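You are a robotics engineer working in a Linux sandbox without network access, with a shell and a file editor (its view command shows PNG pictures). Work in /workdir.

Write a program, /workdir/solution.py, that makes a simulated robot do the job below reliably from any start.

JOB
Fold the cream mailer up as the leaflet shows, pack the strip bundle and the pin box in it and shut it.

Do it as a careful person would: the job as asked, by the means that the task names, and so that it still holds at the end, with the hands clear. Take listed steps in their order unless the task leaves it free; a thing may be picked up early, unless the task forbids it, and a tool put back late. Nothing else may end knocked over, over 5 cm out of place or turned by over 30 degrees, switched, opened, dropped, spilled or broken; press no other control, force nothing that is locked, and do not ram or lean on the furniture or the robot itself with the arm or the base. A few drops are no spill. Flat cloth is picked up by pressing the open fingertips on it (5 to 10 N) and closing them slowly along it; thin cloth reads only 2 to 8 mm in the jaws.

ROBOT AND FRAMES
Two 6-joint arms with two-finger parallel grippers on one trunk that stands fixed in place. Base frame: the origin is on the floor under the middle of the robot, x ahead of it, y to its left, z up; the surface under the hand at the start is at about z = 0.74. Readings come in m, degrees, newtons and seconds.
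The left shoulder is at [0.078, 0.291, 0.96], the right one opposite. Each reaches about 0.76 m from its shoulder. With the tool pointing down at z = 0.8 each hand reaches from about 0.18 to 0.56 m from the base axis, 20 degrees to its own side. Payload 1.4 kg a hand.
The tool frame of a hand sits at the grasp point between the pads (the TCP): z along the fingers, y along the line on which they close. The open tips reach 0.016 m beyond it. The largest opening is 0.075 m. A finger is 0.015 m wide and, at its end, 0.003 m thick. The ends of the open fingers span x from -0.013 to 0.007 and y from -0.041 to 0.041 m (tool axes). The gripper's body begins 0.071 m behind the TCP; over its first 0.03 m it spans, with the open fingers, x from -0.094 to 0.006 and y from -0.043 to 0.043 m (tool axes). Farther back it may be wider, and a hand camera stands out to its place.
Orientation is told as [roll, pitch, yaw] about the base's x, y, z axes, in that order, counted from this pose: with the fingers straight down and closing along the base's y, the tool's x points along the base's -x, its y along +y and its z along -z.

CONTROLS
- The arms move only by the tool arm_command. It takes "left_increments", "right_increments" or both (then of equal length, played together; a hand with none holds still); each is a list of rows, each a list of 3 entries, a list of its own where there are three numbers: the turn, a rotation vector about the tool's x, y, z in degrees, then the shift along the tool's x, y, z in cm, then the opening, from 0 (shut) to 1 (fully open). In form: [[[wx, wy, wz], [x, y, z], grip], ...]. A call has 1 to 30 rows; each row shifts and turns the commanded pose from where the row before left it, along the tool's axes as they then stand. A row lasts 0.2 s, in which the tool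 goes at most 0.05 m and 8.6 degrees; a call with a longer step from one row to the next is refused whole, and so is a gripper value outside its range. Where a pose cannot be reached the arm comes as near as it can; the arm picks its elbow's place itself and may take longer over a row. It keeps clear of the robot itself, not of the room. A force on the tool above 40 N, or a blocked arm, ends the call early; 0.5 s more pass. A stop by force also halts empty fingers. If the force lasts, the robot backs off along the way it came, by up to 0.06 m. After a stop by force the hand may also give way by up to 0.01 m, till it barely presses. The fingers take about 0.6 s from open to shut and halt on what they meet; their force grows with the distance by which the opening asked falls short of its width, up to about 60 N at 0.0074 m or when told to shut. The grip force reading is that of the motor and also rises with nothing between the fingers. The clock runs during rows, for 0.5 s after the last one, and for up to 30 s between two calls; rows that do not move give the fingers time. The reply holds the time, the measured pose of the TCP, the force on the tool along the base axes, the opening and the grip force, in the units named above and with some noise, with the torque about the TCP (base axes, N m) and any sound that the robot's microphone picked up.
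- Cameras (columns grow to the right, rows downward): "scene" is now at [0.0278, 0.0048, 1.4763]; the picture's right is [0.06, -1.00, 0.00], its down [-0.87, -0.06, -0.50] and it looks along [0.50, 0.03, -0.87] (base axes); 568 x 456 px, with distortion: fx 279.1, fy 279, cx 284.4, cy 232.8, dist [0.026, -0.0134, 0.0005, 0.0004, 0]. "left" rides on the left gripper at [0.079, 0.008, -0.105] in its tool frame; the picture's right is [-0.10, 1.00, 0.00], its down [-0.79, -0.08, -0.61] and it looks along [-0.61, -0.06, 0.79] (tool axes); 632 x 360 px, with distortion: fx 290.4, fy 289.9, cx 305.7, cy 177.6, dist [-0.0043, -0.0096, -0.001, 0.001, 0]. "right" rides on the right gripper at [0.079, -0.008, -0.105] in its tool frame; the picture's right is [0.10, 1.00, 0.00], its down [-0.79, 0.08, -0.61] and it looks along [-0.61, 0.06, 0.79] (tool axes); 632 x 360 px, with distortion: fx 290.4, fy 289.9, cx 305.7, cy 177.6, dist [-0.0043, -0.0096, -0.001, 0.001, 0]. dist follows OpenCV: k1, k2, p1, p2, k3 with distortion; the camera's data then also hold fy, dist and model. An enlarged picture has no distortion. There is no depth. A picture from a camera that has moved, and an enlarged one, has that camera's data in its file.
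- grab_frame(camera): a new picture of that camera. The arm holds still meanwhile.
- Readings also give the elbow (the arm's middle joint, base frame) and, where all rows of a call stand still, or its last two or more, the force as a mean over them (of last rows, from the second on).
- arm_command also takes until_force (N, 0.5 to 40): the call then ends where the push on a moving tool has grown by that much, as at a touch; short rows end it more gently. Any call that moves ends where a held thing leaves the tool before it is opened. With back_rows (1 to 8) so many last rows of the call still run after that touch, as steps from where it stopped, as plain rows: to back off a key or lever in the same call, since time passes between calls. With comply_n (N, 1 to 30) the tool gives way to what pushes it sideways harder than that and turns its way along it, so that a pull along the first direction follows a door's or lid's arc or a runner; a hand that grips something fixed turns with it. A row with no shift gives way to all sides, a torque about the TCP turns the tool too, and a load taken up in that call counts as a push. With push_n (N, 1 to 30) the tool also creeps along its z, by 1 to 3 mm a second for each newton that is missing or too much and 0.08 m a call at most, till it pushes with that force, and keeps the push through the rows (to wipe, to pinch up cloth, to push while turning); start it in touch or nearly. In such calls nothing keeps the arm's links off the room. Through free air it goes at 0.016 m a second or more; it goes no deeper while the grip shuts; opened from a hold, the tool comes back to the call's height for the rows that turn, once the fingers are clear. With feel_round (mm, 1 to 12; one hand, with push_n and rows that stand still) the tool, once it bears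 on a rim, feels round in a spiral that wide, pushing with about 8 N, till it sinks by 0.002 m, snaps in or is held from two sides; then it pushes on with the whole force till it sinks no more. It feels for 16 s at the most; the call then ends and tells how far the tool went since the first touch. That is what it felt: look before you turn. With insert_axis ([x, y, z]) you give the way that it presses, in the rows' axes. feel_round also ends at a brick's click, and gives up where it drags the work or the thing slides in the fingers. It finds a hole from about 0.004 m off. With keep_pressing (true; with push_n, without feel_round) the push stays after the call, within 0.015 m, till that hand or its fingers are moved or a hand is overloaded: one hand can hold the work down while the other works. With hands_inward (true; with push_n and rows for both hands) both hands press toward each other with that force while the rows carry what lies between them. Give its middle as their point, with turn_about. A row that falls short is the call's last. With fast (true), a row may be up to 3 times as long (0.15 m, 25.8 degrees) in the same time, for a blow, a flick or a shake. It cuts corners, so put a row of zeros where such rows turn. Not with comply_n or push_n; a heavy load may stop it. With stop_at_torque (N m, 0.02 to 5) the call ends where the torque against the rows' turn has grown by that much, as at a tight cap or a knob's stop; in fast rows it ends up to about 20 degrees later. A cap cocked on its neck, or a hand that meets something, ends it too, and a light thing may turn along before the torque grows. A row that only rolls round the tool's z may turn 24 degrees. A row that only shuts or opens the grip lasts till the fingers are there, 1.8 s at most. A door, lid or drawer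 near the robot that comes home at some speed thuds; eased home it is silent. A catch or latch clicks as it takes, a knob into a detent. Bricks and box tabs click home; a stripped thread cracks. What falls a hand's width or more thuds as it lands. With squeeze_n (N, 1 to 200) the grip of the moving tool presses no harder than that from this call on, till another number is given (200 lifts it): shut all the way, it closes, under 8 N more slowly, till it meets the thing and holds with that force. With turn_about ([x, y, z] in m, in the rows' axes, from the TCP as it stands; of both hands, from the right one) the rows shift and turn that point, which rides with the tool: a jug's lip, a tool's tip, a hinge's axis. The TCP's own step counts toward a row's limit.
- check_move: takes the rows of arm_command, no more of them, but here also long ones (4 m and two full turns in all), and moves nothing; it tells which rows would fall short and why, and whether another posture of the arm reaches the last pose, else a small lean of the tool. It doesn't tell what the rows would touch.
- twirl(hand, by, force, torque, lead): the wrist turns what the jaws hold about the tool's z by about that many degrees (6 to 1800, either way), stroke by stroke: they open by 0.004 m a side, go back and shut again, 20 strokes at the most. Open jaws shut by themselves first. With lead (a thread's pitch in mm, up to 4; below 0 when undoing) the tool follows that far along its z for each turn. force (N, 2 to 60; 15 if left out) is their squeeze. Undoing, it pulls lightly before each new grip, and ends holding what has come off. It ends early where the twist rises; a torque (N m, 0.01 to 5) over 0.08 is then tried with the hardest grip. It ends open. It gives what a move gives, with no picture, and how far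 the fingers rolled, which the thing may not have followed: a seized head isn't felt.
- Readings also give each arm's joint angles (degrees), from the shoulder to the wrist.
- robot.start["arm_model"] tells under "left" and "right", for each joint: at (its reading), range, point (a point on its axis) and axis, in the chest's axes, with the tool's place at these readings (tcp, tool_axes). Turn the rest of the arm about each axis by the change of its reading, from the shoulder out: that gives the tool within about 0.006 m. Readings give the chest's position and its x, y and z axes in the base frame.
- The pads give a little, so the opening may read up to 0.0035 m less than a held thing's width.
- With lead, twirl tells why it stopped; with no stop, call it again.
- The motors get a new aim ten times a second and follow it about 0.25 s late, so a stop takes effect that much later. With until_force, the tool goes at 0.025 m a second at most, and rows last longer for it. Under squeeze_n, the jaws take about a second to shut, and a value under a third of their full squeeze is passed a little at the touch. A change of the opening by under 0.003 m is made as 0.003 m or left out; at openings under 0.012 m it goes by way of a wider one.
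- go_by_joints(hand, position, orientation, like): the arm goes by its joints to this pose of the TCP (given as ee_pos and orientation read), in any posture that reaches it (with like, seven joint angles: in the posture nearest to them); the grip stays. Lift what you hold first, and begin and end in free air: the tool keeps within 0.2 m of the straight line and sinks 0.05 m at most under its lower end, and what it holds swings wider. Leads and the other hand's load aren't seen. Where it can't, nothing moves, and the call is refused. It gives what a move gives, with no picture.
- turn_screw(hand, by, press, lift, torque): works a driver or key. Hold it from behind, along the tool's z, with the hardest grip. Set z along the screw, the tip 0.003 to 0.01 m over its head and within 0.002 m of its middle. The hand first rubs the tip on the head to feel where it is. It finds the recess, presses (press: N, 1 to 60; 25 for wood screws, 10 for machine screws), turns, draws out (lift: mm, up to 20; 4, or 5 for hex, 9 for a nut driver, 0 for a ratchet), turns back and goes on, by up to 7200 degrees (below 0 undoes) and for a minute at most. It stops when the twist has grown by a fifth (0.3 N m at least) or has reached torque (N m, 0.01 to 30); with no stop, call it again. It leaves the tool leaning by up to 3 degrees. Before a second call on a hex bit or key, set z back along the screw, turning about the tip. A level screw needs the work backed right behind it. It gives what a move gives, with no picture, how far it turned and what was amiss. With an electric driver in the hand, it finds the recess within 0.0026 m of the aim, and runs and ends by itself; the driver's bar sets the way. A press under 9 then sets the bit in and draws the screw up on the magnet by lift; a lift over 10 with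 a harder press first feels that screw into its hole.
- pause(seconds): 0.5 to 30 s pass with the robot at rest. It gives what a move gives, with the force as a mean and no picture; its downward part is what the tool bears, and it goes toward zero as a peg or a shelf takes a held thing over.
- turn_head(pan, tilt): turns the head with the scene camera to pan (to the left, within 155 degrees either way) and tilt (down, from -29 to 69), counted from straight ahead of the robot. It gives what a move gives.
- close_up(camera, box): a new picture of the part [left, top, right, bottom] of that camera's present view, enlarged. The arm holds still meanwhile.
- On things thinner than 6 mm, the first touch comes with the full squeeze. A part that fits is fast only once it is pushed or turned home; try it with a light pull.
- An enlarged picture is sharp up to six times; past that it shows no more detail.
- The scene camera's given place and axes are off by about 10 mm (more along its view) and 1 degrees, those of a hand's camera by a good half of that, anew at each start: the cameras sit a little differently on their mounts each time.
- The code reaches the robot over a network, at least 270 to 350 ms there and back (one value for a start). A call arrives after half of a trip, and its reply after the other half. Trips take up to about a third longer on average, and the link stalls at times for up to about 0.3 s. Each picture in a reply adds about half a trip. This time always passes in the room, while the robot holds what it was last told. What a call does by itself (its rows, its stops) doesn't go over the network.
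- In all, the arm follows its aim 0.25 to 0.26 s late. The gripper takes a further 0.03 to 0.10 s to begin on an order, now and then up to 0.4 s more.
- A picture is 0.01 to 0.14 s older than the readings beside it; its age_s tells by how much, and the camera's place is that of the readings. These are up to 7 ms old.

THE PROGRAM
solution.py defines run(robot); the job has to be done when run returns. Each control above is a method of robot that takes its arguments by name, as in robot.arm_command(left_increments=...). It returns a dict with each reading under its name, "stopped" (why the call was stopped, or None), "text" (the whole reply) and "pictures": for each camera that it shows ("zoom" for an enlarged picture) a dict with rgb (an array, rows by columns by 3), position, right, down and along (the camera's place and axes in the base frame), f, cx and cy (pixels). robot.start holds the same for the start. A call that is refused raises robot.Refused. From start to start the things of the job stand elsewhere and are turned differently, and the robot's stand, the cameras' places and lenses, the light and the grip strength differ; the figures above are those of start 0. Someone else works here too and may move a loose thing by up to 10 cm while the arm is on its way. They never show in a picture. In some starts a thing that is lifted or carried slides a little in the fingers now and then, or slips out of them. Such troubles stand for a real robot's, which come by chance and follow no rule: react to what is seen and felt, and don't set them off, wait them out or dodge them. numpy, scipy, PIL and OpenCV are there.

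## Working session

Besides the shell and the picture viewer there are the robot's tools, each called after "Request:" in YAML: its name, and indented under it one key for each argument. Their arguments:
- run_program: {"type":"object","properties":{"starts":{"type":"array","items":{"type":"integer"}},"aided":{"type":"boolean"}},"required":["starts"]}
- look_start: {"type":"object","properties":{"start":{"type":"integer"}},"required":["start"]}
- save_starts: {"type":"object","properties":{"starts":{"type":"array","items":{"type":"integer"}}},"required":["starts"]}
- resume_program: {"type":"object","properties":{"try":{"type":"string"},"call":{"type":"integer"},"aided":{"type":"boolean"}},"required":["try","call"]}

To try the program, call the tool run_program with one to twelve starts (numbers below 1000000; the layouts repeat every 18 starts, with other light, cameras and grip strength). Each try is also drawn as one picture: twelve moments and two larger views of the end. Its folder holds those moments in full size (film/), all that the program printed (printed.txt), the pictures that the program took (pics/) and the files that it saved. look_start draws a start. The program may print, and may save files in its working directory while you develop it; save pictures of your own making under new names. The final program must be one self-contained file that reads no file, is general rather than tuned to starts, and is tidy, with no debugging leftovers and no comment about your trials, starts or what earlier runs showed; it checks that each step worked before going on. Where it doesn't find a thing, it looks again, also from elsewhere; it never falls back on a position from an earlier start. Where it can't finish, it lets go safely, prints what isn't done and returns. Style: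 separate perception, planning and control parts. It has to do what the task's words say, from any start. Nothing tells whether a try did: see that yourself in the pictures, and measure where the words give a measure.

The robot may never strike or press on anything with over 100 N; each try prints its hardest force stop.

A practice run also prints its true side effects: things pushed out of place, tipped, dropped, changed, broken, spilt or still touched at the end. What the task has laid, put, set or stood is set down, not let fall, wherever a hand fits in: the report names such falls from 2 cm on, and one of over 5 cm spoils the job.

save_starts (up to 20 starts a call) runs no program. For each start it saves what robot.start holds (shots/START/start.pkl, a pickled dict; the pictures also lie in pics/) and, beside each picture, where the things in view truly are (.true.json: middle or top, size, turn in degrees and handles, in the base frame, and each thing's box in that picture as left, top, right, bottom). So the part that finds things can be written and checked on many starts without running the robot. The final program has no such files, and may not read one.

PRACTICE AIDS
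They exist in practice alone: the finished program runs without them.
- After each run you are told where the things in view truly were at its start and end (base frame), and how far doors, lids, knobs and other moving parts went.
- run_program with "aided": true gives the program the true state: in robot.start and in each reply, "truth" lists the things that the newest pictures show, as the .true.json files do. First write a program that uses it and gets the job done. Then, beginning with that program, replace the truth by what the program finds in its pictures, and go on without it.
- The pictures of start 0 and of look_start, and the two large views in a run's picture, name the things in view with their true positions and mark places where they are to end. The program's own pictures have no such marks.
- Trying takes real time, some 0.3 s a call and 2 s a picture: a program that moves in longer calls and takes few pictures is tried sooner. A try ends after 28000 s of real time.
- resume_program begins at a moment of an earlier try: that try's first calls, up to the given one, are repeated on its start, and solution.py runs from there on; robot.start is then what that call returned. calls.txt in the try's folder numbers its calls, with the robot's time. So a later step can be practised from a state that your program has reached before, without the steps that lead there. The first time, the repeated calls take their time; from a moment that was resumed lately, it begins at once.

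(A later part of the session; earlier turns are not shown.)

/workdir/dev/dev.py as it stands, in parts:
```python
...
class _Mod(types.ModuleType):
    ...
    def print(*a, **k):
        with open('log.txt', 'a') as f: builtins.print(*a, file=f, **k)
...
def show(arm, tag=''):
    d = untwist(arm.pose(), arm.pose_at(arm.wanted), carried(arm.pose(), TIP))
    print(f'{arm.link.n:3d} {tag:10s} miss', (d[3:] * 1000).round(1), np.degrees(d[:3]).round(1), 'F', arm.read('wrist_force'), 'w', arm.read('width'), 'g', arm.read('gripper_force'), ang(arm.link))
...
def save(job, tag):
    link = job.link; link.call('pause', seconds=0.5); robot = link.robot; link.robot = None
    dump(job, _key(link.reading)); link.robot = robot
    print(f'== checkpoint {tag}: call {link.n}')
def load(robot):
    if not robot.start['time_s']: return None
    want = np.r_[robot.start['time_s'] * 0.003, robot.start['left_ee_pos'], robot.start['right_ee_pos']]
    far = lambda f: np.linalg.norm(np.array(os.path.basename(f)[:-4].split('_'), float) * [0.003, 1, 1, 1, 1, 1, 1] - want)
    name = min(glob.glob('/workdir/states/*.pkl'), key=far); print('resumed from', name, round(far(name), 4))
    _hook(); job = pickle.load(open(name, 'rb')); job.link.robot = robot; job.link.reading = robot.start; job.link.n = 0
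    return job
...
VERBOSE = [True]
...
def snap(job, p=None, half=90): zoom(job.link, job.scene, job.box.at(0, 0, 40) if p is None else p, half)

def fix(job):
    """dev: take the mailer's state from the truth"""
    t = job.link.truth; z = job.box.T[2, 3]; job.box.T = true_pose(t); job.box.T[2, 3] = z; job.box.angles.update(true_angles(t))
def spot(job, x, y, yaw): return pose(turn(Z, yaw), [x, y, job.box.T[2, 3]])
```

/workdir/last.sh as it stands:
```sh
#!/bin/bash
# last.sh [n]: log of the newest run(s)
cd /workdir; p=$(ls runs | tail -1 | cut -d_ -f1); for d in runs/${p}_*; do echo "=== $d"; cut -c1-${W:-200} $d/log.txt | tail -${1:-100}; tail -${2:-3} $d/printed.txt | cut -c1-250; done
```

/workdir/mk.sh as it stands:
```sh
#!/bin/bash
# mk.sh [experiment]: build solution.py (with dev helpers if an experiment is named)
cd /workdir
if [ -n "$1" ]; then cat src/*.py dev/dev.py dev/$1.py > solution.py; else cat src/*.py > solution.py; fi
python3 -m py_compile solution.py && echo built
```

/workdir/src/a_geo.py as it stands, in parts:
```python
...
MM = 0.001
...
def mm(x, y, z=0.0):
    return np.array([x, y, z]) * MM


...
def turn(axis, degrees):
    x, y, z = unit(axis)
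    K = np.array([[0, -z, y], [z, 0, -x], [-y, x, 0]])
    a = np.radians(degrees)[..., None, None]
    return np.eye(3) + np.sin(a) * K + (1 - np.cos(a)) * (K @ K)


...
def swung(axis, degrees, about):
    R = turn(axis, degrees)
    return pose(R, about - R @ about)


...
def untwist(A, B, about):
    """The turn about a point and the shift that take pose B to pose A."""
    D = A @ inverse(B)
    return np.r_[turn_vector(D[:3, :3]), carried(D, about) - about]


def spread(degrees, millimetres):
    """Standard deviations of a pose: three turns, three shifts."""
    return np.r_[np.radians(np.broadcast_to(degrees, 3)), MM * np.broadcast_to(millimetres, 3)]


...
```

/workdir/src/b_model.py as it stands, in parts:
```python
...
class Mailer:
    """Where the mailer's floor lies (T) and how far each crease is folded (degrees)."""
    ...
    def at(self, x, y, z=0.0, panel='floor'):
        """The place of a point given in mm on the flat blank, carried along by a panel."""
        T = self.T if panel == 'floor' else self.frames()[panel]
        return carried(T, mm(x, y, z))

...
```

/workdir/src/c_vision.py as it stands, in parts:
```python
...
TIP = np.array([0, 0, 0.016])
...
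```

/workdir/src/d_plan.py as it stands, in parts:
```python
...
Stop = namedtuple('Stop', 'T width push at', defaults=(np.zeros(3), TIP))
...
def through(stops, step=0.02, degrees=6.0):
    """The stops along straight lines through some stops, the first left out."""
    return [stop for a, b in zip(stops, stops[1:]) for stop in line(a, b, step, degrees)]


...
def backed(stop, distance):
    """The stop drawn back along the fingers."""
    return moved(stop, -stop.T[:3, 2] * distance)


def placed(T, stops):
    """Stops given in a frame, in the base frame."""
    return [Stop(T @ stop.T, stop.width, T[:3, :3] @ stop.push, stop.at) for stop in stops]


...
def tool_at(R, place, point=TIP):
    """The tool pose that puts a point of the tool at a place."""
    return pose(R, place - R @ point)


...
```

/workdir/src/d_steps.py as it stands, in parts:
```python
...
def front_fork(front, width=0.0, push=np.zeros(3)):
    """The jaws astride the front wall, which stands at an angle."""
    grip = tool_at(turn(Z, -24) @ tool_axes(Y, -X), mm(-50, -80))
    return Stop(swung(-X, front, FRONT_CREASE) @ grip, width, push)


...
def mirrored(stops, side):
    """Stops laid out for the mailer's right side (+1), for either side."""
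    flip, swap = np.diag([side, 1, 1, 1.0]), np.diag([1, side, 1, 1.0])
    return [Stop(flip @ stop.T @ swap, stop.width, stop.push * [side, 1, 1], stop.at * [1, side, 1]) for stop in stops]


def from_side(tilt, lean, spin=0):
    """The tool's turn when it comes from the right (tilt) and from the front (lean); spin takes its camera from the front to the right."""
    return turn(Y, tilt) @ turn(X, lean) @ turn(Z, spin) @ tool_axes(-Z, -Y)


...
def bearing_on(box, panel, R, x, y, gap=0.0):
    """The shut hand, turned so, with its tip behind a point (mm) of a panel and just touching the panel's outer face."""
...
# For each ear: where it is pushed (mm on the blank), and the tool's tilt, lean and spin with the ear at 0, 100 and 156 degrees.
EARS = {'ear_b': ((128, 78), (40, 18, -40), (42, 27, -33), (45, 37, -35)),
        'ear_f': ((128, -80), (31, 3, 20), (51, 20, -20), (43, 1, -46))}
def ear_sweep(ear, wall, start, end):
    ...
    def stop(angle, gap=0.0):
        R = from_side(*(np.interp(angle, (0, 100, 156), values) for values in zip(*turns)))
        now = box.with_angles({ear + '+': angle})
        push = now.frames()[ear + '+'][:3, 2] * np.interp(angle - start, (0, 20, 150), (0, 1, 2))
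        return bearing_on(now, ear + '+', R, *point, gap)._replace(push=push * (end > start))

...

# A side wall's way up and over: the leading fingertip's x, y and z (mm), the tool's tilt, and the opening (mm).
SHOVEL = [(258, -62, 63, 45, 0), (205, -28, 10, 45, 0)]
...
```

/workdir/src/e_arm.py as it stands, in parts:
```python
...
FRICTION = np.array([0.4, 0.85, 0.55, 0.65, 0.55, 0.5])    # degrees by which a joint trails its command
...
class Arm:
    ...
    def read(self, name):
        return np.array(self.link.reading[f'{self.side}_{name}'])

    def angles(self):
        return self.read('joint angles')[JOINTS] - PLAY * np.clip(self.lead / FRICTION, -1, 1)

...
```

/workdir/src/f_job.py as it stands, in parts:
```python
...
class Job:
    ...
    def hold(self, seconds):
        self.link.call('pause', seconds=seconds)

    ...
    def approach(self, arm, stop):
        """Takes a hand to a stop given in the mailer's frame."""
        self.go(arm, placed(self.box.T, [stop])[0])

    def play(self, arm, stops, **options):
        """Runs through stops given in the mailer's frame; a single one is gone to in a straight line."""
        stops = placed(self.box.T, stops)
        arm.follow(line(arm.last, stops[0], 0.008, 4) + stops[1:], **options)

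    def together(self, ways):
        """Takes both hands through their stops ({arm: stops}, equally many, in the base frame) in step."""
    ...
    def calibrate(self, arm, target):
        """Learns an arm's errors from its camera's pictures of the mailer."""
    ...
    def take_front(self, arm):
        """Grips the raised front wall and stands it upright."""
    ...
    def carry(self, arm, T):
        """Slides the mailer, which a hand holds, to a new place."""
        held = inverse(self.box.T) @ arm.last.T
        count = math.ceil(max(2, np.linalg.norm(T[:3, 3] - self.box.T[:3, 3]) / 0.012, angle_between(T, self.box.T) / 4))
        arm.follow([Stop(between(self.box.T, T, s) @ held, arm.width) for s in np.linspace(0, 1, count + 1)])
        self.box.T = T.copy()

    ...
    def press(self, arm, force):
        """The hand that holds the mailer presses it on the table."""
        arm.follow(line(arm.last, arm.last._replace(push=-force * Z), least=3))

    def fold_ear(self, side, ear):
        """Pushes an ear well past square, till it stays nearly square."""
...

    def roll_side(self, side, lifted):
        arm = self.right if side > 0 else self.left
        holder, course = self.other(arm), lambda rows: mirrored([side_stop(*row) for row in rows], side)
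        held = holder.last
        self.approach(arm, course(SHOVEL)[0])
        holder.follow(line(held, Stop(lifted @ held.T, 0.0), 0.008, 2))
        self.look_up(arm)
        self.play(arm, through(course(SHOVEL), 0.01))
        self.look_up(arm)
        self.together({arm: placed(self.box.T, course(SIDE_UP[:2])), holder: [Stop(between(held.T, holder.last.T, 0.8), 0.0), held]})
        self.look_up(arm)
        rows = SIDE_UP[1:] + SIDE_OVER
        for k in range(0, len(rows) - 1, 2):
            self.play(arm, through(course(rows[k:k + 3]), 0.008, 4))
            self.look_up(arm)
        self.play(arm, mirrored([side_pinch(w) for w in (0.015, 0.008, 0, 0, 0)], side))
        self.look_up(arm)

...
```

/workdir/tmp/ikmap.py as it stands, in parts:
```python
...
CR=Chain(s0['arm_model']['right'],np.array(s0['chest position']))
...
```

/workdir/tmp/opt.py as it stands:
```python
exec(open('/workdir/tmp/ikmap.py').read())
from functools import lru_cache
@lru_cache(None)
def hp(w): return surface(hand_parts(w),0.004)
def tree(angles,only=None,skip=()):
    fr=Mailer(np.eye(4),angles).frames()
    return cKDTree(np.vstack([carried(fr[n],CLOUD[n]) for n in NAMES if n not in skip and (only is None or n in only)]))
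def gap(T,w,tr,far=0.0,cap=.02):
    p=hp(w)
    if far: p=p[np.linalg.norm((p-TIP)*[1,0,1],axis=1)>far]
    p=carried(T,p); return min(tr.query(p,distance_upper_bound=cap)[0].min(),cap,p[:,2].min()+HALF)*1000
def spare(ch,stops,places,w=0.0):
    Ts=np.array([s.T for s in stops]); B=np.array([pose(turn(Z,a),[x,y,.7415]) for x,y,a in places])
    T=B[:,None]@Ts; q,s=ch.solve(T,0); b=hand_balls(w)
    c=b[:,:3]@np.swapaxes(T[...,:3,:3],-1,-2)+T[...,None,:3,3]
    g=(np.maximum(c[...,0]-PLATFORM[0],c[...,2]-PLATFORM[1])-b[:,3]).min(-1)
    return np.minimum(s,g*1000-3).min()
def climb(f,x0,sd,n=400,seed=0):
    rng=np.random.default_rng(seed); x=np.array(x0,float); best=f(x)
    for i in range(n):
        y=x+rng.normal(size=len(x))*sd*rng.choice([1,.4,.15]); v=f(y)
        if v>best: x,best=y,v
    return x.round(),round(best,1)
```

```bash
cd /workdir && W=230 ./last.sh | grep -v ' l1[12][0-9][0-9] '
```

```text
=== runs/043_start12
resumed from /workdir/states/31.0_0.3196_0.2355_0.8297_0.2927_-0.4097_0.9530.pkl 0.0001
    look l [(94, 94)] [ 0.17 -1.43 -1.71 -0.45] front=-0(0)
    look l [(86, 89)] [-0.06  1.5   0.61  0.95] front=7(8)
    look l [(71, 74)] [ 0.7  -2.67  6.9   1.07] front=35(32)
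    look l [(68, 75)] [ 0.07  1.77  0.58 -0.41] front=54(54)
    look l [(103, 110)] [-0.19 -0.91  0.71 -0.34] front=55(54)
    look l [(156, 161)] [ 0.43 -2.18  5.72 -0.82] back=-0(0)
    look l [(106, 131)] [-0.04 -0.02  0.75  1.5 ] back=-0(4)
    look l [(116, 128)] [-0.21 -0.6  -1.2  -1.13] back=21(21)
    look l [(108, 119)] [-0.03  0.17 -2.52  0.  ] back=27(27)
== checkpoint raised: call 53
    look l [(107, 115)] [-0.54 -0.06 -2.66 -1.  ] back=29(27)
== checkpoint lid: call 58
 60 held       miss [-3.3 -0.8 -2. ] [-0.5  0.9  0.3] F [-0.7  0.4  4.9] w 0.0021 g 51.3 front=54 back=86 lid=13 tuck=1 ear_b-=1 | [0.452, 0.174, 0.742] -12.0 t0
 62 held       miss [-2.3 -4.1  1.4] [-0.4  0.6 -0.5] F [-3.2  1.4  5.7] w 0.0021 g 51.0 front=53 back=124 lid=6 tuck=1 ear_b-=1 | [0.455, 0.177, 0.741] -14.0 t0
 64 held       miss [-1.3 -3.4  0.2] [-0.3  0.5 -0.2] F [-2.2  3.3  5. ] w 0.0021 g 50.7 front=53 back=136 lid=5 tuck=1 ear_b-=-2 | [0.457, 0.182, 0.741] -13.0 t0
 66 held       miss [-1.7 -2.5  2.2] [-0.2  0.5 -0.3] F [-1.5  3.3  6.6] w 0.0021 g 51.1 front=53 back=139 lid=8 tuck=1 ear_b-=-6 | [0.457, 0.182, 0.741] -13.0 t0
 68 held       miss [-1.8 -1.8  3.8] [ 0.1  0.4 -0.2] F [-2.2  2.   8.6] w 0.0021 g 50.8 front=53 back=142 lid=12 tuck=1 ear_b-=-13 | [0.457, 0.182, 0.741] -13.0 t0
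 70 held       miss [-0.8 -2.   5.1] [ 0.5  0.4 -0.1] F [-2.8  2.2  9. ] w 0.0024 g 51.2 front=53 back=145 lid=14 tuck=1 ear_b-=-19 | [0.458, 0.182, 0.741] -13.0 t0
 71 held       miss [-1.1 -2.   4.1] [0.4 0.4 0. ] F [-2.1  4.1  8.8] w 0.0021 g 51.1 front=53 back=146 lid=12 tuck=1 ear_b-=-24 | [0.458, 0.182, 0.741] -13.0 t0
 75 rest       miss [ 0.6 -0.6  0.7] [-0.1  0.2 -0.1] F [ 2.8 -1.5  1. ] w 0.0546 g 0.0 front=53 back=87 lid=1 tuck=1 ear_b+=-11 ear_b-=-11 | [0.459, 0.189, 0.741] -12.0 t0
== checkpoint back: call 76
```

```bash
cd /workdir
sed -i "s/'ear_b': ((128, 78)/'ear_b': ((128, 73)/" src/d_steps.py
cat > dev/e20.py <<'E'
def run(robot):
    job=load(robot); L,R,link=job.left,job.right,job.link
    try:
        job.box.angles.update({'ear_b+':-11,'ear_b-':-11})
        job.take_front(L); job.carry(L,spot(job,.385,.25,-80)); job.press(L,10); show(L,'carried')
        job.calibrate(R,job.box.at(130,0,0)); print(R.offset,untwist(R.stand,np.eye(4),R.base)/spread(1,1))
        save(job,'right')
        job.fold_ear(1,'ear_b'); job.fold_ear(1,'ear_f'); snap(job)
        save(job,'ears')
    except Trouble as e:
        print('TROUBLE', e); traceback.print_exc(file=open('log.txt','a')); snap(job)
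E
./mk.sh e20; tail -1 runs/043_start12/calls.txt
```

```text
built
90 222.5 s pause
```

Request:
resume_program:
  try: "043_start12"
  call: 90
  aided: true

```text
start 12: the program ran to its end; ended at 267 s after 20 calls; force stops 0; side effects: kit box front is still touched; picture: runs/044_start12/film.png
truly, at the start (base frame, m): cream mailer middle [0.396, 0.21, 0.741], turned 9.0 degrees; strip bundle middle [0.318, -0.092, 0.756], turned 101.0 degrees; cream mailer inside top [0.396, 0.214, 0.743], turned 9.0 degrees; pin box middle [0.406, -0.074, 0.756], turned 94.0 degrees; cream mailer left back ear middle [0.27, 0.276, 0.741], turned to 0.0 degrees (shut 90.0, open 0.0); cream mailer left outer wall middle [0.275, 0.191, 0.741], turned to -0.0 degrees (shut 90.0, open 0.0); cream mailer back wall middle [0.383, 0.295, 0.741], turned to -0.0 degrees (shut 90.0, open 0.0); cream mailer left wall top middle [0.242, 0.186, 0.741], turned to 0.0 degrees (shut 90.0, open 0.0); cream mailer left lid wing middle [0.267, 0.363, 0.741], turned to 0.0 degrees (shut 90.0, open 0.0); cream mailer left inner wall middle [0.21, 0.181, 0.741], turned to 0.0 degrees (shut 90.0, open 0.0); cream mailer lid middle [0.37, 0.378, 0.741], turned to -0.0 degrees (shut 90.0, open 0.0); cream mailer left front ear middle [0.296, 0.108, 0.741], turned to -0.0 degrees (shut 90.0, open 0.0); cream mailer front wall middle [0.41, 0.125, 0.741], turned to 0.0 degrees (shut 90.0, open 0.0); cream mailer right back ear middle [0.496, 0.311, 0.741], turned to 0.0 degrees (shut 90.0, open 0.0); cream mailer tuck flap middle [0.357, 0.458, 0.741], turned to -0.0 degrees (shut 90.0, open 0.0); cream mailer right lid wing middle [0.472, 0.395, 0.741], turned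 to 0.0 degrees (shut 90.0, open 0.0)
truly, at the end (base frame, m): cream mailer middle [0.382, 0.252, 0.741], turned -81.0 degrees; strip bundle middle [0.318, -0.092, 0.756], turned 101.0 degrees; cream mailer inside top [0.386, 0.253, 0.743], turned -81.0 degrees; pin box middle [0.406, -0.074, 0.756], turned 94.0 degrees; cream mailer front wall middle [0.327, 0.243, 0.771], turned to 90.5 degrees (shut 90.0, open 0.0); cream mailer left front ear middle [0.308, 0.357, 0.77], turned to 0.0 degrees (shut 90.0, open 0.0); cream mailer left outer wall middle [0.363, 0.374, 0.742], turned to 0.6 degrees (shut 90.0, open 0.0); cream mailer right inner wall middle [0.412, 0.066, 0.742], turned to -0.0 degrees (shut 90.0, open 0.0); cream mailer left wall top middle [0.357, 0.406, 0.742], turned to 0.4 degrees (shut 90.0, open 0.0); cream mailer right front ear middle [0.345, 0.13, 0.77], turned to -0.0 degrees (shut 90.0, open 0.0); cream mailer back wall middle [0.441, 0.262, 0.771], turned to 83.3 degrees (shut 90.0, open 0.0); cream mailer right wall top middle [0.407, 0.098, 0.742], turned to 0.0 degrees (shut 90.0, open 0.0); black order tray middle [0.362, -0.085, 0.745], turned 98.0 degrees; cream mailer left back ear middle [0.428, 0.375, 0.769], turned to -10.5 degrees (shut 90.0, open 0.0); cream mailer left inner wall middle [0.352, 0.438, 0.743], turned to -0.0 degrees (shut 90.0, open 0.0); cream mailer right outer wall middle [0.402, 0.131, 0.742], turned to 0.2 degrees (shut 90.0, open 0.0)
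truly, parts that move: cream mailer left back ear turns from 90 (shut) to 0 (open) degrees: 0 at the start, -24.1 to 12.7 on the way, -10.5 at the end; cream mailer left outer wall turns from 90 (shut) to 0 (open) degrees: -0 at the start, -0 to 0.8 on the way, 0.6 at the end; cream mailer back wall turns from 90 (shut) to 0 (open) degrees: -0 at the start, -0 to 146.5 on the way, 83.3 at the end; cream mailer left wall top turns from 90 (shut) to 0 (open) degrees: 0 at the start, 0 to 0.4 on the way, 0.4 at the end; cream mailer left lid wing turns from 90 (shut) to 0 (open) degrees: 0 at the start, -0.5 to 0.1 on the way, -0.4 at the end; cream mailer left inner wall turns from 90 (shut) to 0 (open) degrees: 0 at the start, 0 to 0 on the way, -0 at the end; cream mailer lid turns from 90 (shut) to 0 (open) degrees: -0 at the start, -1.5 to 14.4 on the way, 0.8 at the end; cream mailer left front ear turns from 90 (shut) to 0 (open) degrees: -0 at the start, -0 to -0 on the way, 0 at the end
```

```bash
cd /workdir && W=230 ./last.sh; tail -1 runs/044_start12/calls.txt
```

```text
=== runs/044_start12
resumed from /workdir/states/222.5_0.3553_0.2668_0.9476_0.2928_-0.4096_0.9530.pkl 0.0002
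    look l [(81, 151)] [-0.43 -0.84 -1.47  0.58] front=53(53)
  3 l1036      miss [-0.5  1.6 -1.7] [ 0.5  0.1 -0.3] F [ 0.1 -0.3  0.4] w 0.0021 g 50.5 front=52 back=86 lid=1 ear_b-=-11 | [0.46, 0.189, 0.742] -13.0 t0
  4 l1037      miss [-1.9  1.7 -3.6] [ 0.9  0.1 -0.6] F [-1.9 -0.3  1.3] w 0.0021 g 50.7 front=88 back=85 lid=1 ear_b+=-11 ear_b-=-11 | [0.459, 0.192, 0.742] -13.0 t0
  6 carried    miss [-2.7  2.  -4.5] [ 0.9  1.  -0.7] F [1.8 0.9 3.5] w 0.0021 g 51.2 front=90 back=83 lid=1 tuck=1 ear_b+=-11 ear_b-=-11 | [0.383, 0.252, 0.742] -81.0 t0
TROUBLE the right camera does not make out the mailer
Traceback (most recent call last):
  File "solution.py", line 1191, in run
    job.calibrate(R,job.box.at(130,0,0)); print(R.offset,untwist(R.stand,np.eye(4),R.base)/spread(1,1))
    ~~~~~~~~~~~~~^^^^^^^^^^^^^^^^^^^^^^^
  File "solution.py", line 992, in calibrate
    raise Trouble(f'the {arm.side} camera does not make out the mailer')
<run_path>.Trouble: the right camera does not make out the mailer
110 267.1 s close_up
```

```bash
cd /workdir && sed -i "s/job.calibrate(R,job.box.at(130,0,0));/job.hold(3); show(L); fix(job); job.box.angles['back']-=.5; job.calibrate(R,job.box.at(130,0,0)); show(R);/" dev/e20.py && ./mk.sh e20
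```

```text
built
```

Request:
resume_program:
  try: "043_start12"
  call: 90
  aided: true

```text
start 12: the program ran to its end; ended at 320 s after 36 calls; force stops 0; side effects: kit box front is still touched; picture: runs/045_start12/film.png
truly, at the start (base frame, m): cream mailer middle [0.396, 0.21, 0.741], turned 9.0 degrees; strip bundle middle [0.318, -0.092, 0.756], turned 101.0 degrees; cream mailer inside top [0.396, 0.214, 0.743], turned 9.0 degrees; pin box middle [0.406, -0.074, 0.756], turned 94.0 degrees; cream mailer left back ear middle [0.27, 0.276, 0.741], turned to 0.0 degrees (shut 90.0, open 0.0); cream mailer left outer wall middle [0.275, 0.191, 0.741], turned to -0.0 degrees (shut 90.0, open 0.0); cream mailer back wall middle [0.383, 0.295, 0.741], turned to -0.0 degrees (shut 90.0, open 0.0); cream mailer left wall top middle [0.242, 0.186, 0.741], turned to 0.0 degrees (shut 90.0, open 0.0); cream mailer left lid wing middle [0.267, 0.363, 0.741], turned to 0.0 degrees (shut 90.0, open 0.0); cream mailer left inner wall middle [0.21, 0.181, 0.741], turned to 0.0 degrees (shut 90.0, open 0.0); cream mailer lid middle [0.37, 0.378, 0.741], turned to -0.0 degrees (shut 90.0, open 0.0); cream mailer left front ear middle [0.296, 0.108, 0.741], turned to -0.0 degrees (shut 90.0, open 0.0); cream mailer front wall middle [0.41, 0.125, 0.741], turned to 0.0 degrees (shut 90.0, open 0.0); cream mailer right back ear middle [0.496, 0.311, 0.741], turned to 0.0 degrees (shut 90.0, open 0.0); cream mailer tuck flap middle [0.357, 0.458, 0.741], turned to -0.0 degrees (shut 90.0, open 0.0); cream mailer right lid wing middle [0.472, 0.395, 0.741], turned to 0.0 degrees (shut 90.0, open 0.0)
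truly, at the end (base frame, m): cream mailer middle [0.384, 0.251, 0.741], turned -81.0 degrees; strip bundle middle [0.318, -0.092, 0.756], turned 101.0 degrees; cream mailer inside top [0.388, 0.251, 0.743], turned -81.0 degrees; pin box middle [0.406, -0.074, 0.756], turned 94.0 degrees; cream mailer front wall middle [0.328, 0.241, 0.771], turned to 90.5 degrees (shut 90.0, open 0.0); cream mailer left front ear middle [0.31, 0.355, 0.77], turned to 0.0 degrees (shut 90.0, open 0.0); cream mailer right wall top middle [0.409, 0.097, 0.742], turned to 0.0 degrees (shut 90.0, open 0.0); cream mailer right front ear middle [0.366, 0.16, 0.769], turned to 98.7 degrees (shut 90.0, open 0.0); cream mailer right outer wall middle [0.404, 0.129, 0.742], turned to 0.0 degrees (shut 90.0, open 0.0); cream mailer right inner wall middle [0.414, 0.065, 0.742], turned to -0.0 degrees (shut 90.0, open 0.0); cream mailer left outer wall middle [0.364, 0.372, 0.742], turned to 0.6 degrees (shut 90.0, open 0.0); cream mailer right back ear middle [0.44, 0.17, 0.777], turned to 92.5 degrees (shut 90.0, open 0.0); cream mailer left wall top middle [0.358, 0.404, 0.742], turned to 0.3 degrees (shut 90.0, open 0.0); cream mailer back wall middle [0.45, 0.261, 0.769], turned to 69.8 degrees (shut 90.0, open 0.0); cream mailer left back ear middle [0.435, 0.375, 0.766], turned to -10.5 degrees (shut 90.0, open 0.0); cream mailer left inner wall middle [0.353, 0.436, 0.743], turned to -0.0 degrees (shut 90.0, open 0.0)
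truly, parts that move: cream mailer left back ear turns from 90 (shut) to 0 (open) degrees: 0 at the start, -10.6 to 0 on the way, -10.5 at the end; cream mailer left outer wall turns from 90 (shut) to 0 (open) degrees: -0 at the start, -0 to 0.8 on the way, 0.6 at the end; cream mailer back wall turns from 90 (shut) to 0 (open) degrees: -0 at the start, -0 to 86.7 on the way, 69.8 at the end; cream mailer left wall top turns from 90 (shut) to 0 (open) degrees: 0 at the start, 0 to 0.4 on the way, 0.3 at the end; cream mailer left lid wing turns from 90 (shut) to 0 (open) degrees: 0 at the start, -0.4 to 0 on the way, -0.4 at the end; cream mailer left inner wall turns from 90 (shut) to 0 (open) degrees: 0 at the start, 0 to 0 on the way, -0 at the end; cream mailer lid turns from 90 (shut) to 0 (open) degrees: -0 at the start, -0 to 1.4 on the way, 0.7 at the end; cream mailer left front ear turns from 90 (shut) to 0 (open) degrees: -0 at the start, -0 to -0 on the way, 0 at the end
```

```bash
cd /workdir && W=230 ./last.sh; tail -1 runs/045_start12/calls.txt
```

```text
=== runs/045_start12
resumed from /workdir/states/222.5_0.3553_0.2668_0.9476_0.2928_-0.4096_0.9530.pkl 0.0002
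    look l [(82, 147)] [-0.36 -3.14 -1.69  0.32] front=53(53)
  3 l1036      miss [-0.2  1.1 -0.9] [0.5 0.1 0. ] F [ 0.  -0.1  0.7] w 0.0021 g 50.5 front=52 back=86 lid=1 ear_b-=-11 | [0.459, 0.189, 0.742] -12.0 t0
  4 l1037      miss [-0.6 -0.5 -1.6] [ 0.5  0.2 -0.5] F [ 3.4 -2.5 -1.1] w 0.0021 g 50.7 front=89 back=84 lid=1 ear_b+=-11 ear_b-=-11 | [0.459, 0.19, 0.742] -12.0 t0
  6 carried    miss [-1.6  1.4 -3.2] [ 0.7  0.9 -0.7] F [-2.2  0.4  6.7] w 0.0021 g 51.2 front=90 back=83 lid=1 ear_b+=-11 ear_b-=-11 | [0.384, 0.25, 0.742] -81.0 t0
  7            miss [-2.1  1.8 -3.2] [ 0.7  1.  -0.6] F [-0.7 -0.6  6.2] w 0.0021 g 50.8 front=90 back=83 lid=1 ear_b+=-10 ear_b-=-10 | [0.384, 0.25, 0.742] -81.0 t0
 20            miss [-0.9  0.2 -0.8] [ 0.2  0.1 -0.1] F [ 1.6  2.6 -1.3] w 0.0749 g 0.1 front=90 back=83 ear_b-=-10 | [0.384, 0.25, 0.741] -81.0 t0
[-1.25  0.48  0.85  1.33 -4.43  1.84] [ -0.46   0.07  -0.14   4.9  -12.38   7.23]
== checkpoint right: call 21
    look r [(57, 69)] [-0.07 -1.04  1.38  0.93] ear_b+=-10(-10) back=82(83)
 25 r1070      miss [5.9 0.1 5.9] [ 0.6 -0.8 -0.8] F [-2.5 -3.2  1.8] w 0.0 g 39.0 front=90 back=72 ear_b+=157 | [0.384, 0.25, 0.741] -81.0 t0
 27 r1073      miss [-1.6 -0.5 -4. ] [-0.   0.2  0.1] F [ 3.3  3.2 -3.3] w 0.0 g 39.0 front=90 back=70 ear_b+=92 ear_b-=-10 | [0.384, 0.25, 0.741] -81.0 t0
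    look r [(78, 117)] [ 0.29  0.09 -0.19 -0.01] ear_b+=93(92) back=71(70)
    look r [(139, 203)] [-0.34 -0.72 -0.59 -2.71] ear_f+=-0(-0) front=91(90)
 31 r1070      miss [-6.7  0.3  0.4] [0.2 0.8 0.7] F [-0.5 -3.7  1.6] w 0.0 g 39.4 front=90 back=70 ear_f+=168 ear_b+=92 ear_b-=-10 | [0.384, 0.251, 0.741] -81.0 t0
 33 r1073      miss [-1.   0.1 -1.1] [0.1 0.  0.1] F [ 3.3  4.1 -2.1] w 0.0 g 38.8 front=90 back=70 ear_f+=99 ear_b+=92 ear_b-=-10 | [0.384, 0.251, 0.741] -81.0 t0
    look r [(166, 255)] [-0.23  1.05  0.72  3.14] ear_f+=98(99) front=90(90)
== checkpoint ears: call 36
126 320.3 s pause
```

```bash
cd /workdir && cat > dev/e21.py <<'E'
def run(robot):
    job=load(robot); L,R,link=job.left,job.right,job.link
    try:
        job.hold(.5); fix(job)
        on=lambda a,gap=0: bearing_on(Mailer(np.eye(4),{'back':a}),'wing+',turn(X,a-90)@from_side(55,-5,0),100,175,gap)
        job.approach(R,backed(on(70,.012),.05))
        job.play(R,through([backed(on(70,.012),.05),on(70,.012)]))
        for top,t in ((93,1),(100,5)):
            job.play(R,[on(a) for a in np.linspace(70,top,10)]); job.hold(t); show(R,'held'); snap(job)
            job.play(R,[on(a) for a in np.linspace(top,66,10)]); job.hold(3); show(R,'rest')
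        job.hold(15); show(R,'rest')
    except Trouble as e:
        print('TROUBLE', e); traceback.print_exc(file=open('log.txt','a')); snap(job)
E
./mk.sh e21
```

```text
built
```

Request:
resume_program:
  try: "045_start12"
  call: 126
  aided: true

```text
start 12: the program ran to its end; ended at 322 s after 2 calls; force stops 0; side effects: kit box front is still touched; picture: runs/046_start12/film.png
truly, at the start (base frame, m): cream mailer middle [0.396, 0.21, 0.741], turned 9.0 degrees; strip bundle middle [0.318, -0.092, 0.756], turned 101.0 degrees; cream mailer inside top [0.396, 0.214, 0.743], turned 9.0 degrees; pin box middle [0.406, -0.074, 0.756], turned 94.0 degrees; cream mailer left back ear middle [0.27, 0.276, 0.741], turned to 0.0 degrees (shut 90.0, open 0.0); cream mailer left outer wall middle [0.275, 0.191, 0.741], turned to -0.0 degrees (shut 90.0, open 0.0); cream mailer back wall middle [0.383, 0.295, 0.741], turned to -0.0 degrees (shut 90.0, open 0.0); cream mailer left wall top middle [0.242, 0.186, 0.741], turned to 0.0 degrees (shut 90.0, open 0.0); cream mailer left lid wing middle [0.267, 0.363, 0.741], turned to 0.0 degrees (shut 90.0, open 0.0); cream mailer left inner wall middle [0.21, 0.181, 0.741], turned to 0.0 degrees (shut 90.0, open 0.0); cream mailer lid middle [0.37, 0.378, 0.741], turned to -0.0 degrees (shut 90.0, open 0.0); cream mailer left front ear middle [0.296, 0.108, 0.741], turned to -0.0 degrees (shut 90.0, open 0.0); cream mailer front wall middle [0.41, 0.125, 0.741], turned to 0.0 degrees (shut 90.0, open 0.0); cream mailer right back ear middle [0.496, 0.311, 0.741], turned to 0.0 degrees (shut 90.0, open 0.0); cream mailer tuck flap middle [0.357, 0.458, 0.741], turned to -0.0 degrees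 (shut 90.0, open 0.0); cream mailer right lid wing middle [0.472, 0.395, 0.741], turned to 0.0 degrees (shut 90.0, open 0.0)
truly, at the end (base frame, m): cream mailer middle [0.384, 0.251, 0.741], turned -81.0 degrees; strip bundle middle [0.318, -0.092, 0.756], turned 101.0 degrees; cream mailer inside top [0.388, 0.251, 0.743], turned -81.0 degrees; pin box middle [0.406, -0.074, 0.756], turned 94.0 degrees; cream mailer front wall middle [0.328, 0.241, 0.771], turned to 90.5 degrees (shut 90.0, open 0.0); cream mailer left front ear middle [0.31, 0.355, 0.77], turned to 0.0 degrees (shut 90.0, open 0.0); cream mailer right wall top middle [0.409, 0.097, 0.742], turned to -0.0 degrees (shut 90.0, open 0.0); cream mailer right front ear middle [0.366, 0.16, 0.769], turned to 98.7 degrees (shut 90.0, open 0.0); cream mailer right outer wall middle [0.404, 0.129, 0.742], turned to 0.0 degrees (shut 90.0, open 0.0); cream mailer right inner wall middle [0.414, 0.065, 0.742], turned to -0.0 degrees (shut 90.0, open 0.0); cream mailer left outer wall middle [0.364, 0.372, 0.742], turned to 0.6 degrees (shut 90.0, open 0.0); cream mailer right back ear middle [0.44, 0.17, 0.777], turned to 92.5 degrees (shut 90.0, open 0.0); cream mailer left wall top middle [0.358, 0.404, 0.742], turned to 0.3 degrees (shut 90.0, open 0.0); cream mailer back wall middle [0.45, 0.261, 0.769], turned to 69.8 degrees (shut 90.0, open 0.0); cream mailer left back ear middle [0.435, 0.375, 0.766], turned to -10.5 degrees (shut 90.0, open 0.0); cream mailer left inner wall middle [0.353, 0.436, 0.743], turned to -0.0 degrees (shut 90.0, open 0.0)
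truly, parts that move: cream mailer left back ear turns from 90 (shut) to 0 (open) degrees: 0 at the start, -10.6 to 0 on the way, -10.5 at the end; cream mailer left outer wall turns from 90 (shut) to 0 (open) degrees: -0 at the start, -0 to 0.8 on the way, 0.6 at the end; cream mailer back wall turns from 90 (shut) to 0 (open) degrees: -0 at the start, -0 to 86.7 on the way, 69.8 at the end; cream mailer left wall top turns from 90 (shut) to 0 (open) degrees: 0 at the start, 0 to 0.4 on the way, 0.3 at the end; cream mailer left lid wing turns from 90 (shut) to 0 (open) degrees: 0 at the start, -0.4 to 0 on the way, -0.4 at the end; cream mailer left inner wall turns from 90 (shut) to 0 (open) degrees: 0 at the start, 0 to 0 on the way, -0 at the end; cream mailer lid turns from 90 (shut) to 0 (open) degrees: -0 at the start, -0 to 1.4 on the way, 0.7 at the end; cream mailer left front ear turns from 90 (shut) to 0 (open) degrees: -0 at the start, -0 to -0 on the way, 0 at the end
```

```bash
cd /workdir && W=230 ./last.sh
```

```text
=== runs/046_start12
resumed from /workdir/states/320.3_0.3170_0.2994_0.7787_0.3710_0.1080_0.8001.pkl 0.0003
TROUBLE the right arm does not reach
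Traceback (most recent call last):
  File "solution.py", line 1191, in run
    job.approach(R,backed(on(70,.012),.05))
    ~~~~~~~~~~~~^^^^^^^^^^^^^^^^^^^^^^^^^^^
  File "solution.py", line 935, in approach
    self.go(arm, placed(self.box.T, [stop])[0])
    ~~~~~~~^^^^^^^^^^^^^^^^^^^^^^^^^^^^^^^^^^^^
  File "solution.py", line 927, in go
    raise Trouble(f'the {arm.side} arm does not reach')
<run_path>.Trouble: the right arm does not reach
```

```bash
cd /workdir && cat > tmp/m13.py <<'E'
exec(open('/workdir/tmp/opt.py').read())
def on(a,x,gap=0): return bearing_on(Mailer(np.eye(4),{'back':a}),'wing+',from_side(*x),115,165,gap)
pre=[(a,tree({'front':90,'back':a,'ear_b+':90,'ear_f+':90})) for a in (66,100)]
def parts(x):
    st=[on(a,x) for a,_ in pre]
    return min(gap(s.T,0.0,t,.022) for s,(_,t) in zip(st,pre)),spare(CR,st+[backed(on(68,x,.012),.03)],[(.384,.25,-81)])
for x0 in ((55,0,0),(60,10,-60),(50,0,60)):
    x,v=climb(lambda x:min(3*parts(x)[0]+3,parts(x)[1]),x0,12,150); print(x,v,parts(x))
E
python3 tmp/m13.py
```

```text
[90.  4. 25.] 18.8 (np.float64(5.393239214908447), np.float64(18.49869068600624))
[ 73.   3. -47.] 13.9 (np.float64(3.6572809091589336), np.float64(13.662306971368736))
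[85.  3. 45.] 19.1 (np.float64(5.4423625247029), np.float64(18.714819456912792))
```

```bash
cd /workdir && sed -i "s/turn(X,a-90)@from_side(55,-5,0),100,175,gap/from_side(85,3,25),115,165,gap/; s/on(70,.012),.05/on(70,.012),.03/g" dev/e21.py && ./mk.sh e21
```

```text
built
```

Request:
resume_program:
  try: "045_start12"
  call: 126
  aided: true

```text
start 12: the program ran to its end; ended at 370 s after 14 calls; force stops 0; side effects: kit box front is still touched; picture: runs/047_start12/film.png
truly, at the start (base frame, m): cream mailer middle [0.396, 0.21, 0.741], turned 9.0 degrees; strip bundle middle [0.318, -0.092, 0.756], turned 101.0 degrees; cream mailer inside top [0.396, 0.214, 0.743], turned 9.0 degrees; pin box middle [0.406, -0.074, 0.756], turned 94.0 degrees; cream mailer left back ear middle [0.27, 0.276, 0.741], turned to 0.0 degrees (shut 90.0, open 0.0); cream mailer left outer wall middle [0.275, 0.191, 0.741], turned to -0.0 degrees (shut 90.0, open 0.0); cream mailer back wall middle [0.383, 0.295, 0.741], turned to -0.0 degrees (shut 90.0, open 0.0); cream mailer left wall top middle [0.242, 0.186, 0.741], turned to 0.0 degrees (shut 90.0, open 0.0); cream mailer left lid wing middle [0.267, 0.363, 0.741], turned to 0.0 degrees (shut 90.0, open 0.0); cream mailer left inner wall middle [0.21, 0.181, 0.741], turned to 0.0 degrees (shut 90.0, open 0.0); cream mailer lid middle [0.37, 0.378, 0.741], turned to -0.0 degrees (shut 90.0, open 0.0); cream mailer left front ear middle [0.296, 0.108, 0.741], turned to -0.0 degrees (shut 90.0, open 0.0); cream mailer front wall middle [0.41, 0.125, 0.741], turned to 0.0 degrees (shut 90.0, open 0.0); cream mailer right back ear middle [0.496, 0.311, 0.741], turned to 0.0 degrees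 (shut 90.0, open 0.0); cream mailer tuck flap middle [0.357, 0.458, 0.741], turned to -0.0 degrees (shut 90.0, open 0.0); cream mailer right lid wing middle [0.472, 0.395, 0.741], turned to 0.0 degrees (shut 90.0, open 0.0)
truly, at the end (base frame, m): cream mailer middle [0.383, 0.25, 0.741], turned -81.0 degrees; strip bundle middle [0.318, -0.092, 0.756], turned 101.0 degrees; cream mailer inside top [0.387, 0.251, 0.743], turned -81.0 degrees; pin box middle [0.406, -0.074, 0.756], turned 94.0 degrees; cream mailer front wall middle [0.328, 0.241, 0.771], turned to 90.7 degrees (shut 90.0, open 0.0); cream mailer right lid wing middle [0.46, 0.158, 0.856], turned to 1.5 degrees (shut 90.0, open 0.0); cream mailer left front ear middle [0.31, 0.355, 0.77], turned to 0.0 degrees (shut 90.0, open 0.0); cream mailer left outer wall middle [0.364, 0.372, 0.742], turned to 0.6 degrees (shut 90.0, open 0.0); cream mailer right back ear middle [0.43, 0.168, 0.771], turned to 92.5 degrees (shut 90.0, open 0.0); cream mailer left wall top middle [0.358, 0.404, 0.742], turned to 0.3 degrees (shut 90.0, open 0.0); cream mailer back wall middle [0.441, 0.26, 0.771], turned to 87.0 degrees (shut 90.0, open 0.0); cream mailer left back ear middle [0.427, 0.373, 0.769], turned to -10.4 degrees (shut 90.0, open 0.0); cream mailer lid middle [0.444, 0.26, 0.855], turned to 1.4 degrees (shut 90.0, open 0.0); cream mailer right front ear middle [0.366, 0.16, 0.769], turned to 98.6 degrees (shut 90.0, open 0.0); cream mailer right outer wall middle [0.403, 0.129, 0.742], turned to 0.0 degrees (shut 90.0, open 0.0); cream mailer left inner wall middle [0.353, 0.436, 0.743], turned to -0.0 degrees (shut 90.0, open 0.0)
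truly, parts that move: cream mailer left back ear turns from 90 (shut) to 0 (open) degrees: 0 at the start, -10.5 to 0 on the way, -10.4 at the end; cream mailer left outer wall turns from 90 (shut) to 0 (open) degrees: -0 at the start, -0 to 0.6 on the way, 0.6 at the end; cream mailer back wall turns from 90 (shut) to 0 (open) degrees: -0 at the start, -0 to 92.4 on the way, 87 at the end; cream mailer left wall top turns from 90 (shut) to 0 (open) degrees: 0 at the start, 0 to 0.3 on the way, 0.3 at the end; cream mailer left lid wing turns from 90 (shut) to 0 (open) degrees: 0 at the start, 0 to 0 on the way, 0 at the end; cream mailer left inner wall turns from 90 (shut) to 0 (open) degrees: 0 at the start, 0 to 0 on the way, -0 at the end; cream mailer lid turns from 90 (shut) to 0 (open) degrees: -0 at the start, -0 to 1.5 on the way, 1.4 at the end; cream mailer left front ear turns from 90 (shut) to 0 (open) degrees: -0 at the start, -0 to -0 on the way, 0 at the end
```

```bash
cd /workdir && W=230 ./last.sh
```

```text
=== runs/047_start12
resumed from /workdir/states/320.3_0.3170_0.2994_0.7787_0.3710_0.1080_0.8001.pkl 0.0003
  3 r1192      miss [-1.7  1.1  0.9] [-0.1 -0.1 -0.2] F [-9.4 -6.5  3.8] w 0.0 g 38.5 front=91 back=70 ear_f+=99 ear_b+=92 ear_b-=-10 | [0.384, 0.251, 0.741] -81.0 t0
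  4 r1194      miss [ 0.7 -1.5 -6.1] [-0.4  0.5 -0.4] F [ 6.4  3.  -3.8] w 0.0 g 39.1 front=91 back=91 ear_f+=99 ear_b+=92 wing+=2 ear_b-=-10 | [0.384, 0.251, 0.741] -81.0 t0
  5 held       miss [ 0.7 -1.5 -6.1] [-0.4  0.5 -0.4] F [ 3.9  2.2 -2.8] w 0.0 g 38.9 front=91 back=92 ear_f+=99 ear_b+=92 wing+=2 ear_b-=-10 | [0.384, 0.251, 0.741] -81.0 t0
  7 r1195      miss [-2.4  0.3  2.2] [-0.   0.  -0.1] F [-8.3 -4.6  3.3] w 0.0 g 39.2 front=91 back=87 ear_f+=99 ear_b+=92 wing+=2 ear_b-=-10 | [0.384, 0.251, 0.741] -81.0 t0
  8 rest       miss [-2.1  0.4  2.7] [ 0.  -0.1 -0.1] F [-6.5 -4.1  2.1] w 0.0 g 38.7 front=91 back=87 ear_f+=99 ear_b+=92 wing+=2 ear_b-=-10 | [0.384, 0.251, 0.741] -81.0 t0
  9 r1194      miss [ 5.7 -0.9 -3.6] [-0.3  0.  -1.8] F [ 5.9  2.6 -3.8] w 0.0 g 38.8 front=91 back=92 ear_f+=99 ear_b+=92 wing+=8 ear_b-=-10 | [0.384, 0.25, 0.742] -81.0 t0
 10 held       miss [ 5.7 -0.9 -3.6] [-0.3  0.  -1.8] F [ 0.1 -1.  -0.2] w 0.0 g 38.6 front=91 back=92 ear_f+=99 ear_b+=92 wing+=7 ear_b-=-10 | [0.383, 0.25, 0.742] -81.0 t0
 12 r1195      miss [-2.   0.9  2.3] [0.3 0.1 0.3] F [-9.6 -5.4  4.1] w 0.0 g 39.2 front=91 back=87 lid=2 ear_f+=99 ear_b+=92 wing+=2 ear_b-=-10 | [0.383, 0.25, 0.741] -81.0 t0
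 13 rest       miss [-2.   0.9  2.3] [0.3 0.1 0.3] F [-7.1 -3.   1.8] w 0.0 g 38.9 front=91 back=87 lid=2 ear_f+=99 ear_b+=92 wing+=2 ear_b-=-10 | [0.383, 0.25, 0.741] -81.0 t0
 14 rest       miss [-1.4  0.1  1.4] [0.3 0.1 0.3] F [-4.3 -2.3  2.6] w 0.0 g 38.8 front=91 back=87 lid=1 ear_f+=99 ear_b+=92 wing+=2 ear_b-=-10 | [0.383, 0.25, 0.741] -81.0 t0
```

```bash
cd /workdir
python3 - <<'E'
s=open('src/d_steps.py').read()
a=s.index("# A side wall's way up")
s=s[:a]+'''def wing_push(back, gap=0.0):
    """The shut hand behind the right wing, to push the lid and the back wall upright."""
    return bearing_on(Mailer(np.eye(4), {'back': back}), 'wing+', from_side(85, 3, 25), 108, 160, gap)


# A side wall's way up and over: the leading fingertip's x, y and z (mm), the tool's tilt, the opening (mm), and the push along x and z (N).
SHOVEL = [(258, -62, 63, 45, 0, 0, 0), (205, -28, 10, 45, 0, 0, 0)]
SIDE_UP = [(196, -24, 30, 48, 0, -0.3, 1), (182, -18, 52, 52, 0, -0.7, 1.3), (164, -12, 74, 52, 0, -1, 1.2), (142, -12, 90, 50, 0, -1.3, 0.8),
           (120, -12, 99, 50, 0, -1.5, 0.4), (99, -12, 102, 50, 8, -1.5, 0)]
SIDE_OVER = [(80, -12, 99, 50, 28, -2, -0.5), (66, -12, 91, 48, 48, -2, -1.7), (56, -12, 80, 38, 53, -1.5, -2.7), (51, -12, 66, 26, 52, -0.5, -3.3),
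             (50, -12, 52, 18, 50, 0.5, -3.5), (54, -12, 38, 11, 45, 0.5, -3.5), (63, -12, 26, 4, 35, 0, -3), (76, -12, 20, 0, 21, 0, -3)]


def side_stop(x, y, z, tilt, opening, push_x, push_z):
    width = opening * MM
    return Stop(tool_at(from_side(tilt, 25), mm(x, y, z), TIP + Y * width / 2), width, np.array([push_x, 0, push_z]))


def side_pinch(width=0.0, push=np.zeros(3), height=20):
    """The jaws astride the right double wall."""
    return Stop(tool_at(from_side(0, 25), mm(90, -12, height)), width, push)


'''
s=s.replace("(0, 20, 150), (0, 1, 2))","(0, 20, 150), (0, 1, 1.4))")
open('src/d_steps.py','w').write(s)
s=open('src/f_job.py').read()
a=s.index("    def roll_side(self")
s=s[:a]+'''    def stand_back(self):
        """Pushes the back wall upright again."""
        rest = self.box.angles['back']
        way = [backed(wing_push(rest, 0.012), 0.04), wing_push(rest, 0.012)]
        self.approach(self.right, way[0])
        self.play(self.right, through(way) + [wing_push(back) for back in np.linspace(rest, 95, 10)] + [wing_push(95)] * 3
                  + through([wing_push(95), wing_push(80), backed(wing_push(80), 0.05)], 0.01))
        self.box.angles['back'] = 86
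'''
open('src/f_job.py','w').write(s)
E
cat > dev/e22.py <<'E'
def up(self, arm, tag='',side=1):
    show(arm,'seen'+tag); snap(self, self.box.at(90*side,0,40), 60)
def run(robot):
    job=load(robot); L,R,link=job.left,job.right,job.link; VERBOSE[0]=False
    side=1; arm=R; holder=L
    course=lambda rows: mirrored([side_stop(*row) for row in rows], side)
    B=lambda stops: placed(job.box.T,stops)
    tip=lambda a,f=90: Stop(swung(-Y,a,mm(-93,0,0))@front_fork(f).T,0.0)
    try:
        job.stand_back(); show(R)
        job.approach(arm, course(SHOVEL)[0])
        job.play(holder,[front_fork(90)]*2+[tip(a) for a in (2,4,6,8)]); up(job,arm)
        job.play(arm, through(course(SHOVEL), 0.01))
        job.together({arm:B(course(SIDE_UP[:2])), holder:B([tip(6), tip(0)])}); up(job,arm)
        job.press(holder,8)
        job.play(arm, through(course(SIDE_UP[1:]), 0.008, 4)); up(job,arm)
        save(job,'up')
        rows = SIDE_UP[-1:] + SIDE_OVER
        for k in range(0, len(rows) - 1, 2):
            job.play(arm, through(course(rows[k:k + 3]), 0.008, 4)); up(job,arm)
        job.play(arm, mirrored([side_pinch(w,-3*Z) for w in (0.015, 0.008, 0, 0, 0)], side)); up(job,arm)
        save(job,'rolled')
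    except Trouble as e:
        print('TROUBLE', e); up(job,arm)
E
./mk.sh e22
```

```text
built
```

Request:
resume_program:
  try: "045_start12"
  call: 126
  aided: true

```text
start 12: the program ran to its end; ended at 362 s after 23 calls; force stops 0; side effects: kit box front is still touched; kit box right side is still touched; kit box right inner is still touched; picture: runs/048_start12/film.png
truly, at the start (base frame, m): cream mailer middle [0.396, 0.21, 0.741], turned 9.0 degrees; strip bundle middle [0.318, -0.092, 0.756], turned 101.0 degrees; cream mailer inside top [0.396, 0.214, 0.743], turned 9.0 degrees; pin box middle [0.406, -0.074, 0.756], turned 94.0 degrees; cream mailer left back ear middle [0.27, 0.276, 0.741], turned to 0.0 degrees (shut 90.0, open 0.0); cream mailer left outer wall middle [0.275, 0.191, 0.741], turned to -0.0 degrees (shut 90.0, open 0.0); cream mailer back wall middle [0.383, 0.295, 0.741], turned to -0.0 degrees (shut 90.0, open 0.0); cream mailer left wall top middle [0.242, 0.186, 0.741], turned to 0.0 degrees (shut 90.0, open 0.0); cream mailer left lid wing middle [0.267, 0.363, 0.741], turned to 0.0 degrees (shut 90.0, open 0.0); cream mailer left inner wall middle [0.21, 0.181, 0.741], turned to 0.0 degrees (shut 90.0, open 0.0); cream mailer lid middle [0.37, 0.378, 0.741], turned to -0.0 degrees (shut 90.0, open 0.0); cream mailer left front ear middle [0.296, 0.108, 0.741], turned to -0.0 degrees (shut 90.0, open 0.0); cream mailer front wall middle [0.41, 0.125, 0.741], turned to 0.0 degrees (shut 90.0, open 0.0); cream mailer right back ear middle [0.496, 0.311, 0.741], turned to 0.0 degrees (shut 90.0, open 0.0); cream mailer tuck flap middle [0.357, 0.458, 0.741], turned to -0.0 degrees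 (shut 90.0, open 0.0); cream mailer right lid wing middle [0.472, 0.395, 0.741], turned to 0.0 degrees (shut 90.0, open 0.0)
truly, at the end (base frame, m): cream mailer middle [0.387, 0.257, 0.743], turned -81.0 degrees; cream mailer inside top [0.391, 0.258, 0.745], turned -81.0 degrees; pin box middle [0.406, -0.074, 0.756], turned 94.0 degrees; cream mailer right front ear middle [0.37, 0.163, 0.771], turned to 89.6 degrees (shut 90.0, open 0.0); cream mailer right inner wall middle [0.402, 0.171, 0.775], turned to 110.7 degrees (shut 90.0, open 0.0); cream mailer right outer wall middle [0.403, 0.165, 0.772], turned to 90.0 degrees (shut 90.0, open 0.0); cream mailer right wall top middle [0.403, 0.168, 0.802], turned to 69.4 degrees (shut 90.0, open 0.0); cream mailer front wall middle [0.331, 0.248, 0.773], turned to 88.4 degrees (shut 90.0, open 0.0); cream mailer left front ear middle [0.313, 0.361, 0.774], turned to 0.2 degrees (shut 90.0, open 0.0); cream mailer right back ear middle [0.435, 0.173, 0.772], turned to 89.5 degrees (shut 90.0, open 0.0); cream mailer left outer wall middle [0.368, 0.379, 0.745], turned to 0.7 degrees (shut 90.0, open 0.0); cream mailer left wall top middle [0.362, 0.411, 0.746], turned to 1.2 degrees (shut 90.0, open 0.0); cream mailer right lid wing middle [0.469, 0.164, 0.856], turned to 1.4 degrees (shut 90.0, open 0.0); cream mailer back wall middle [0.446, 0.266, 0.772], turned to 85.7 degrees (shut 90.0, open 0.0); cream mailer left back ear middle [0.432, 0.38, 0.772], turned to -10.4 degrees (shut 90.0, open 0.0); cream mailer left inner wall middle [0.357, 0.443, 0.748], turned to 1.3 degrees (shut 90.0, open 0.0)
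truly, parts that move: cream mailer left back ear turns from 90 (shut) to 0 (open) degrees: 0 at the start, -10.5 to 0 on the way, -10.4 at the end; cream mailer left outer wall turns from 90 (shut) to 0 (open) degrees: -0 at the start, -0 to 2.7 on the way, 0.7 at the end; cream mailer back wall turns from 90 (shut) to 0 (open) degrees: -0 at the start, -0 to 86.8 on the way, 85.7 at the end; cream mailer left wall top turns from 90 (shut) to 0 (open) degrees: 0 at the start, 0 to 4.1 on the way, 1.2 at the end; cream mailer left lid wing turns from 90 (shut) to 0 (open) degrees: 0 at the start, -0.4 to 0 on the way, -0.4 at the end; cream mailer left inner wall turns from 90 (shut) to 0 (open) degrees: 0 at the start, 0 to 1.4 on the way, 1.3 at the end; cream mailer lid turns from 90 (shut) to 0 (open) degrees: -0 at the start, -0 to 0.7 on the way, 0.7 at the end; cream mailer left front ear turns from 90 (shut) to 0 (open) degrees: -0 at the start, -0.1 to 0.2 on the way, 0.2 at the end
```

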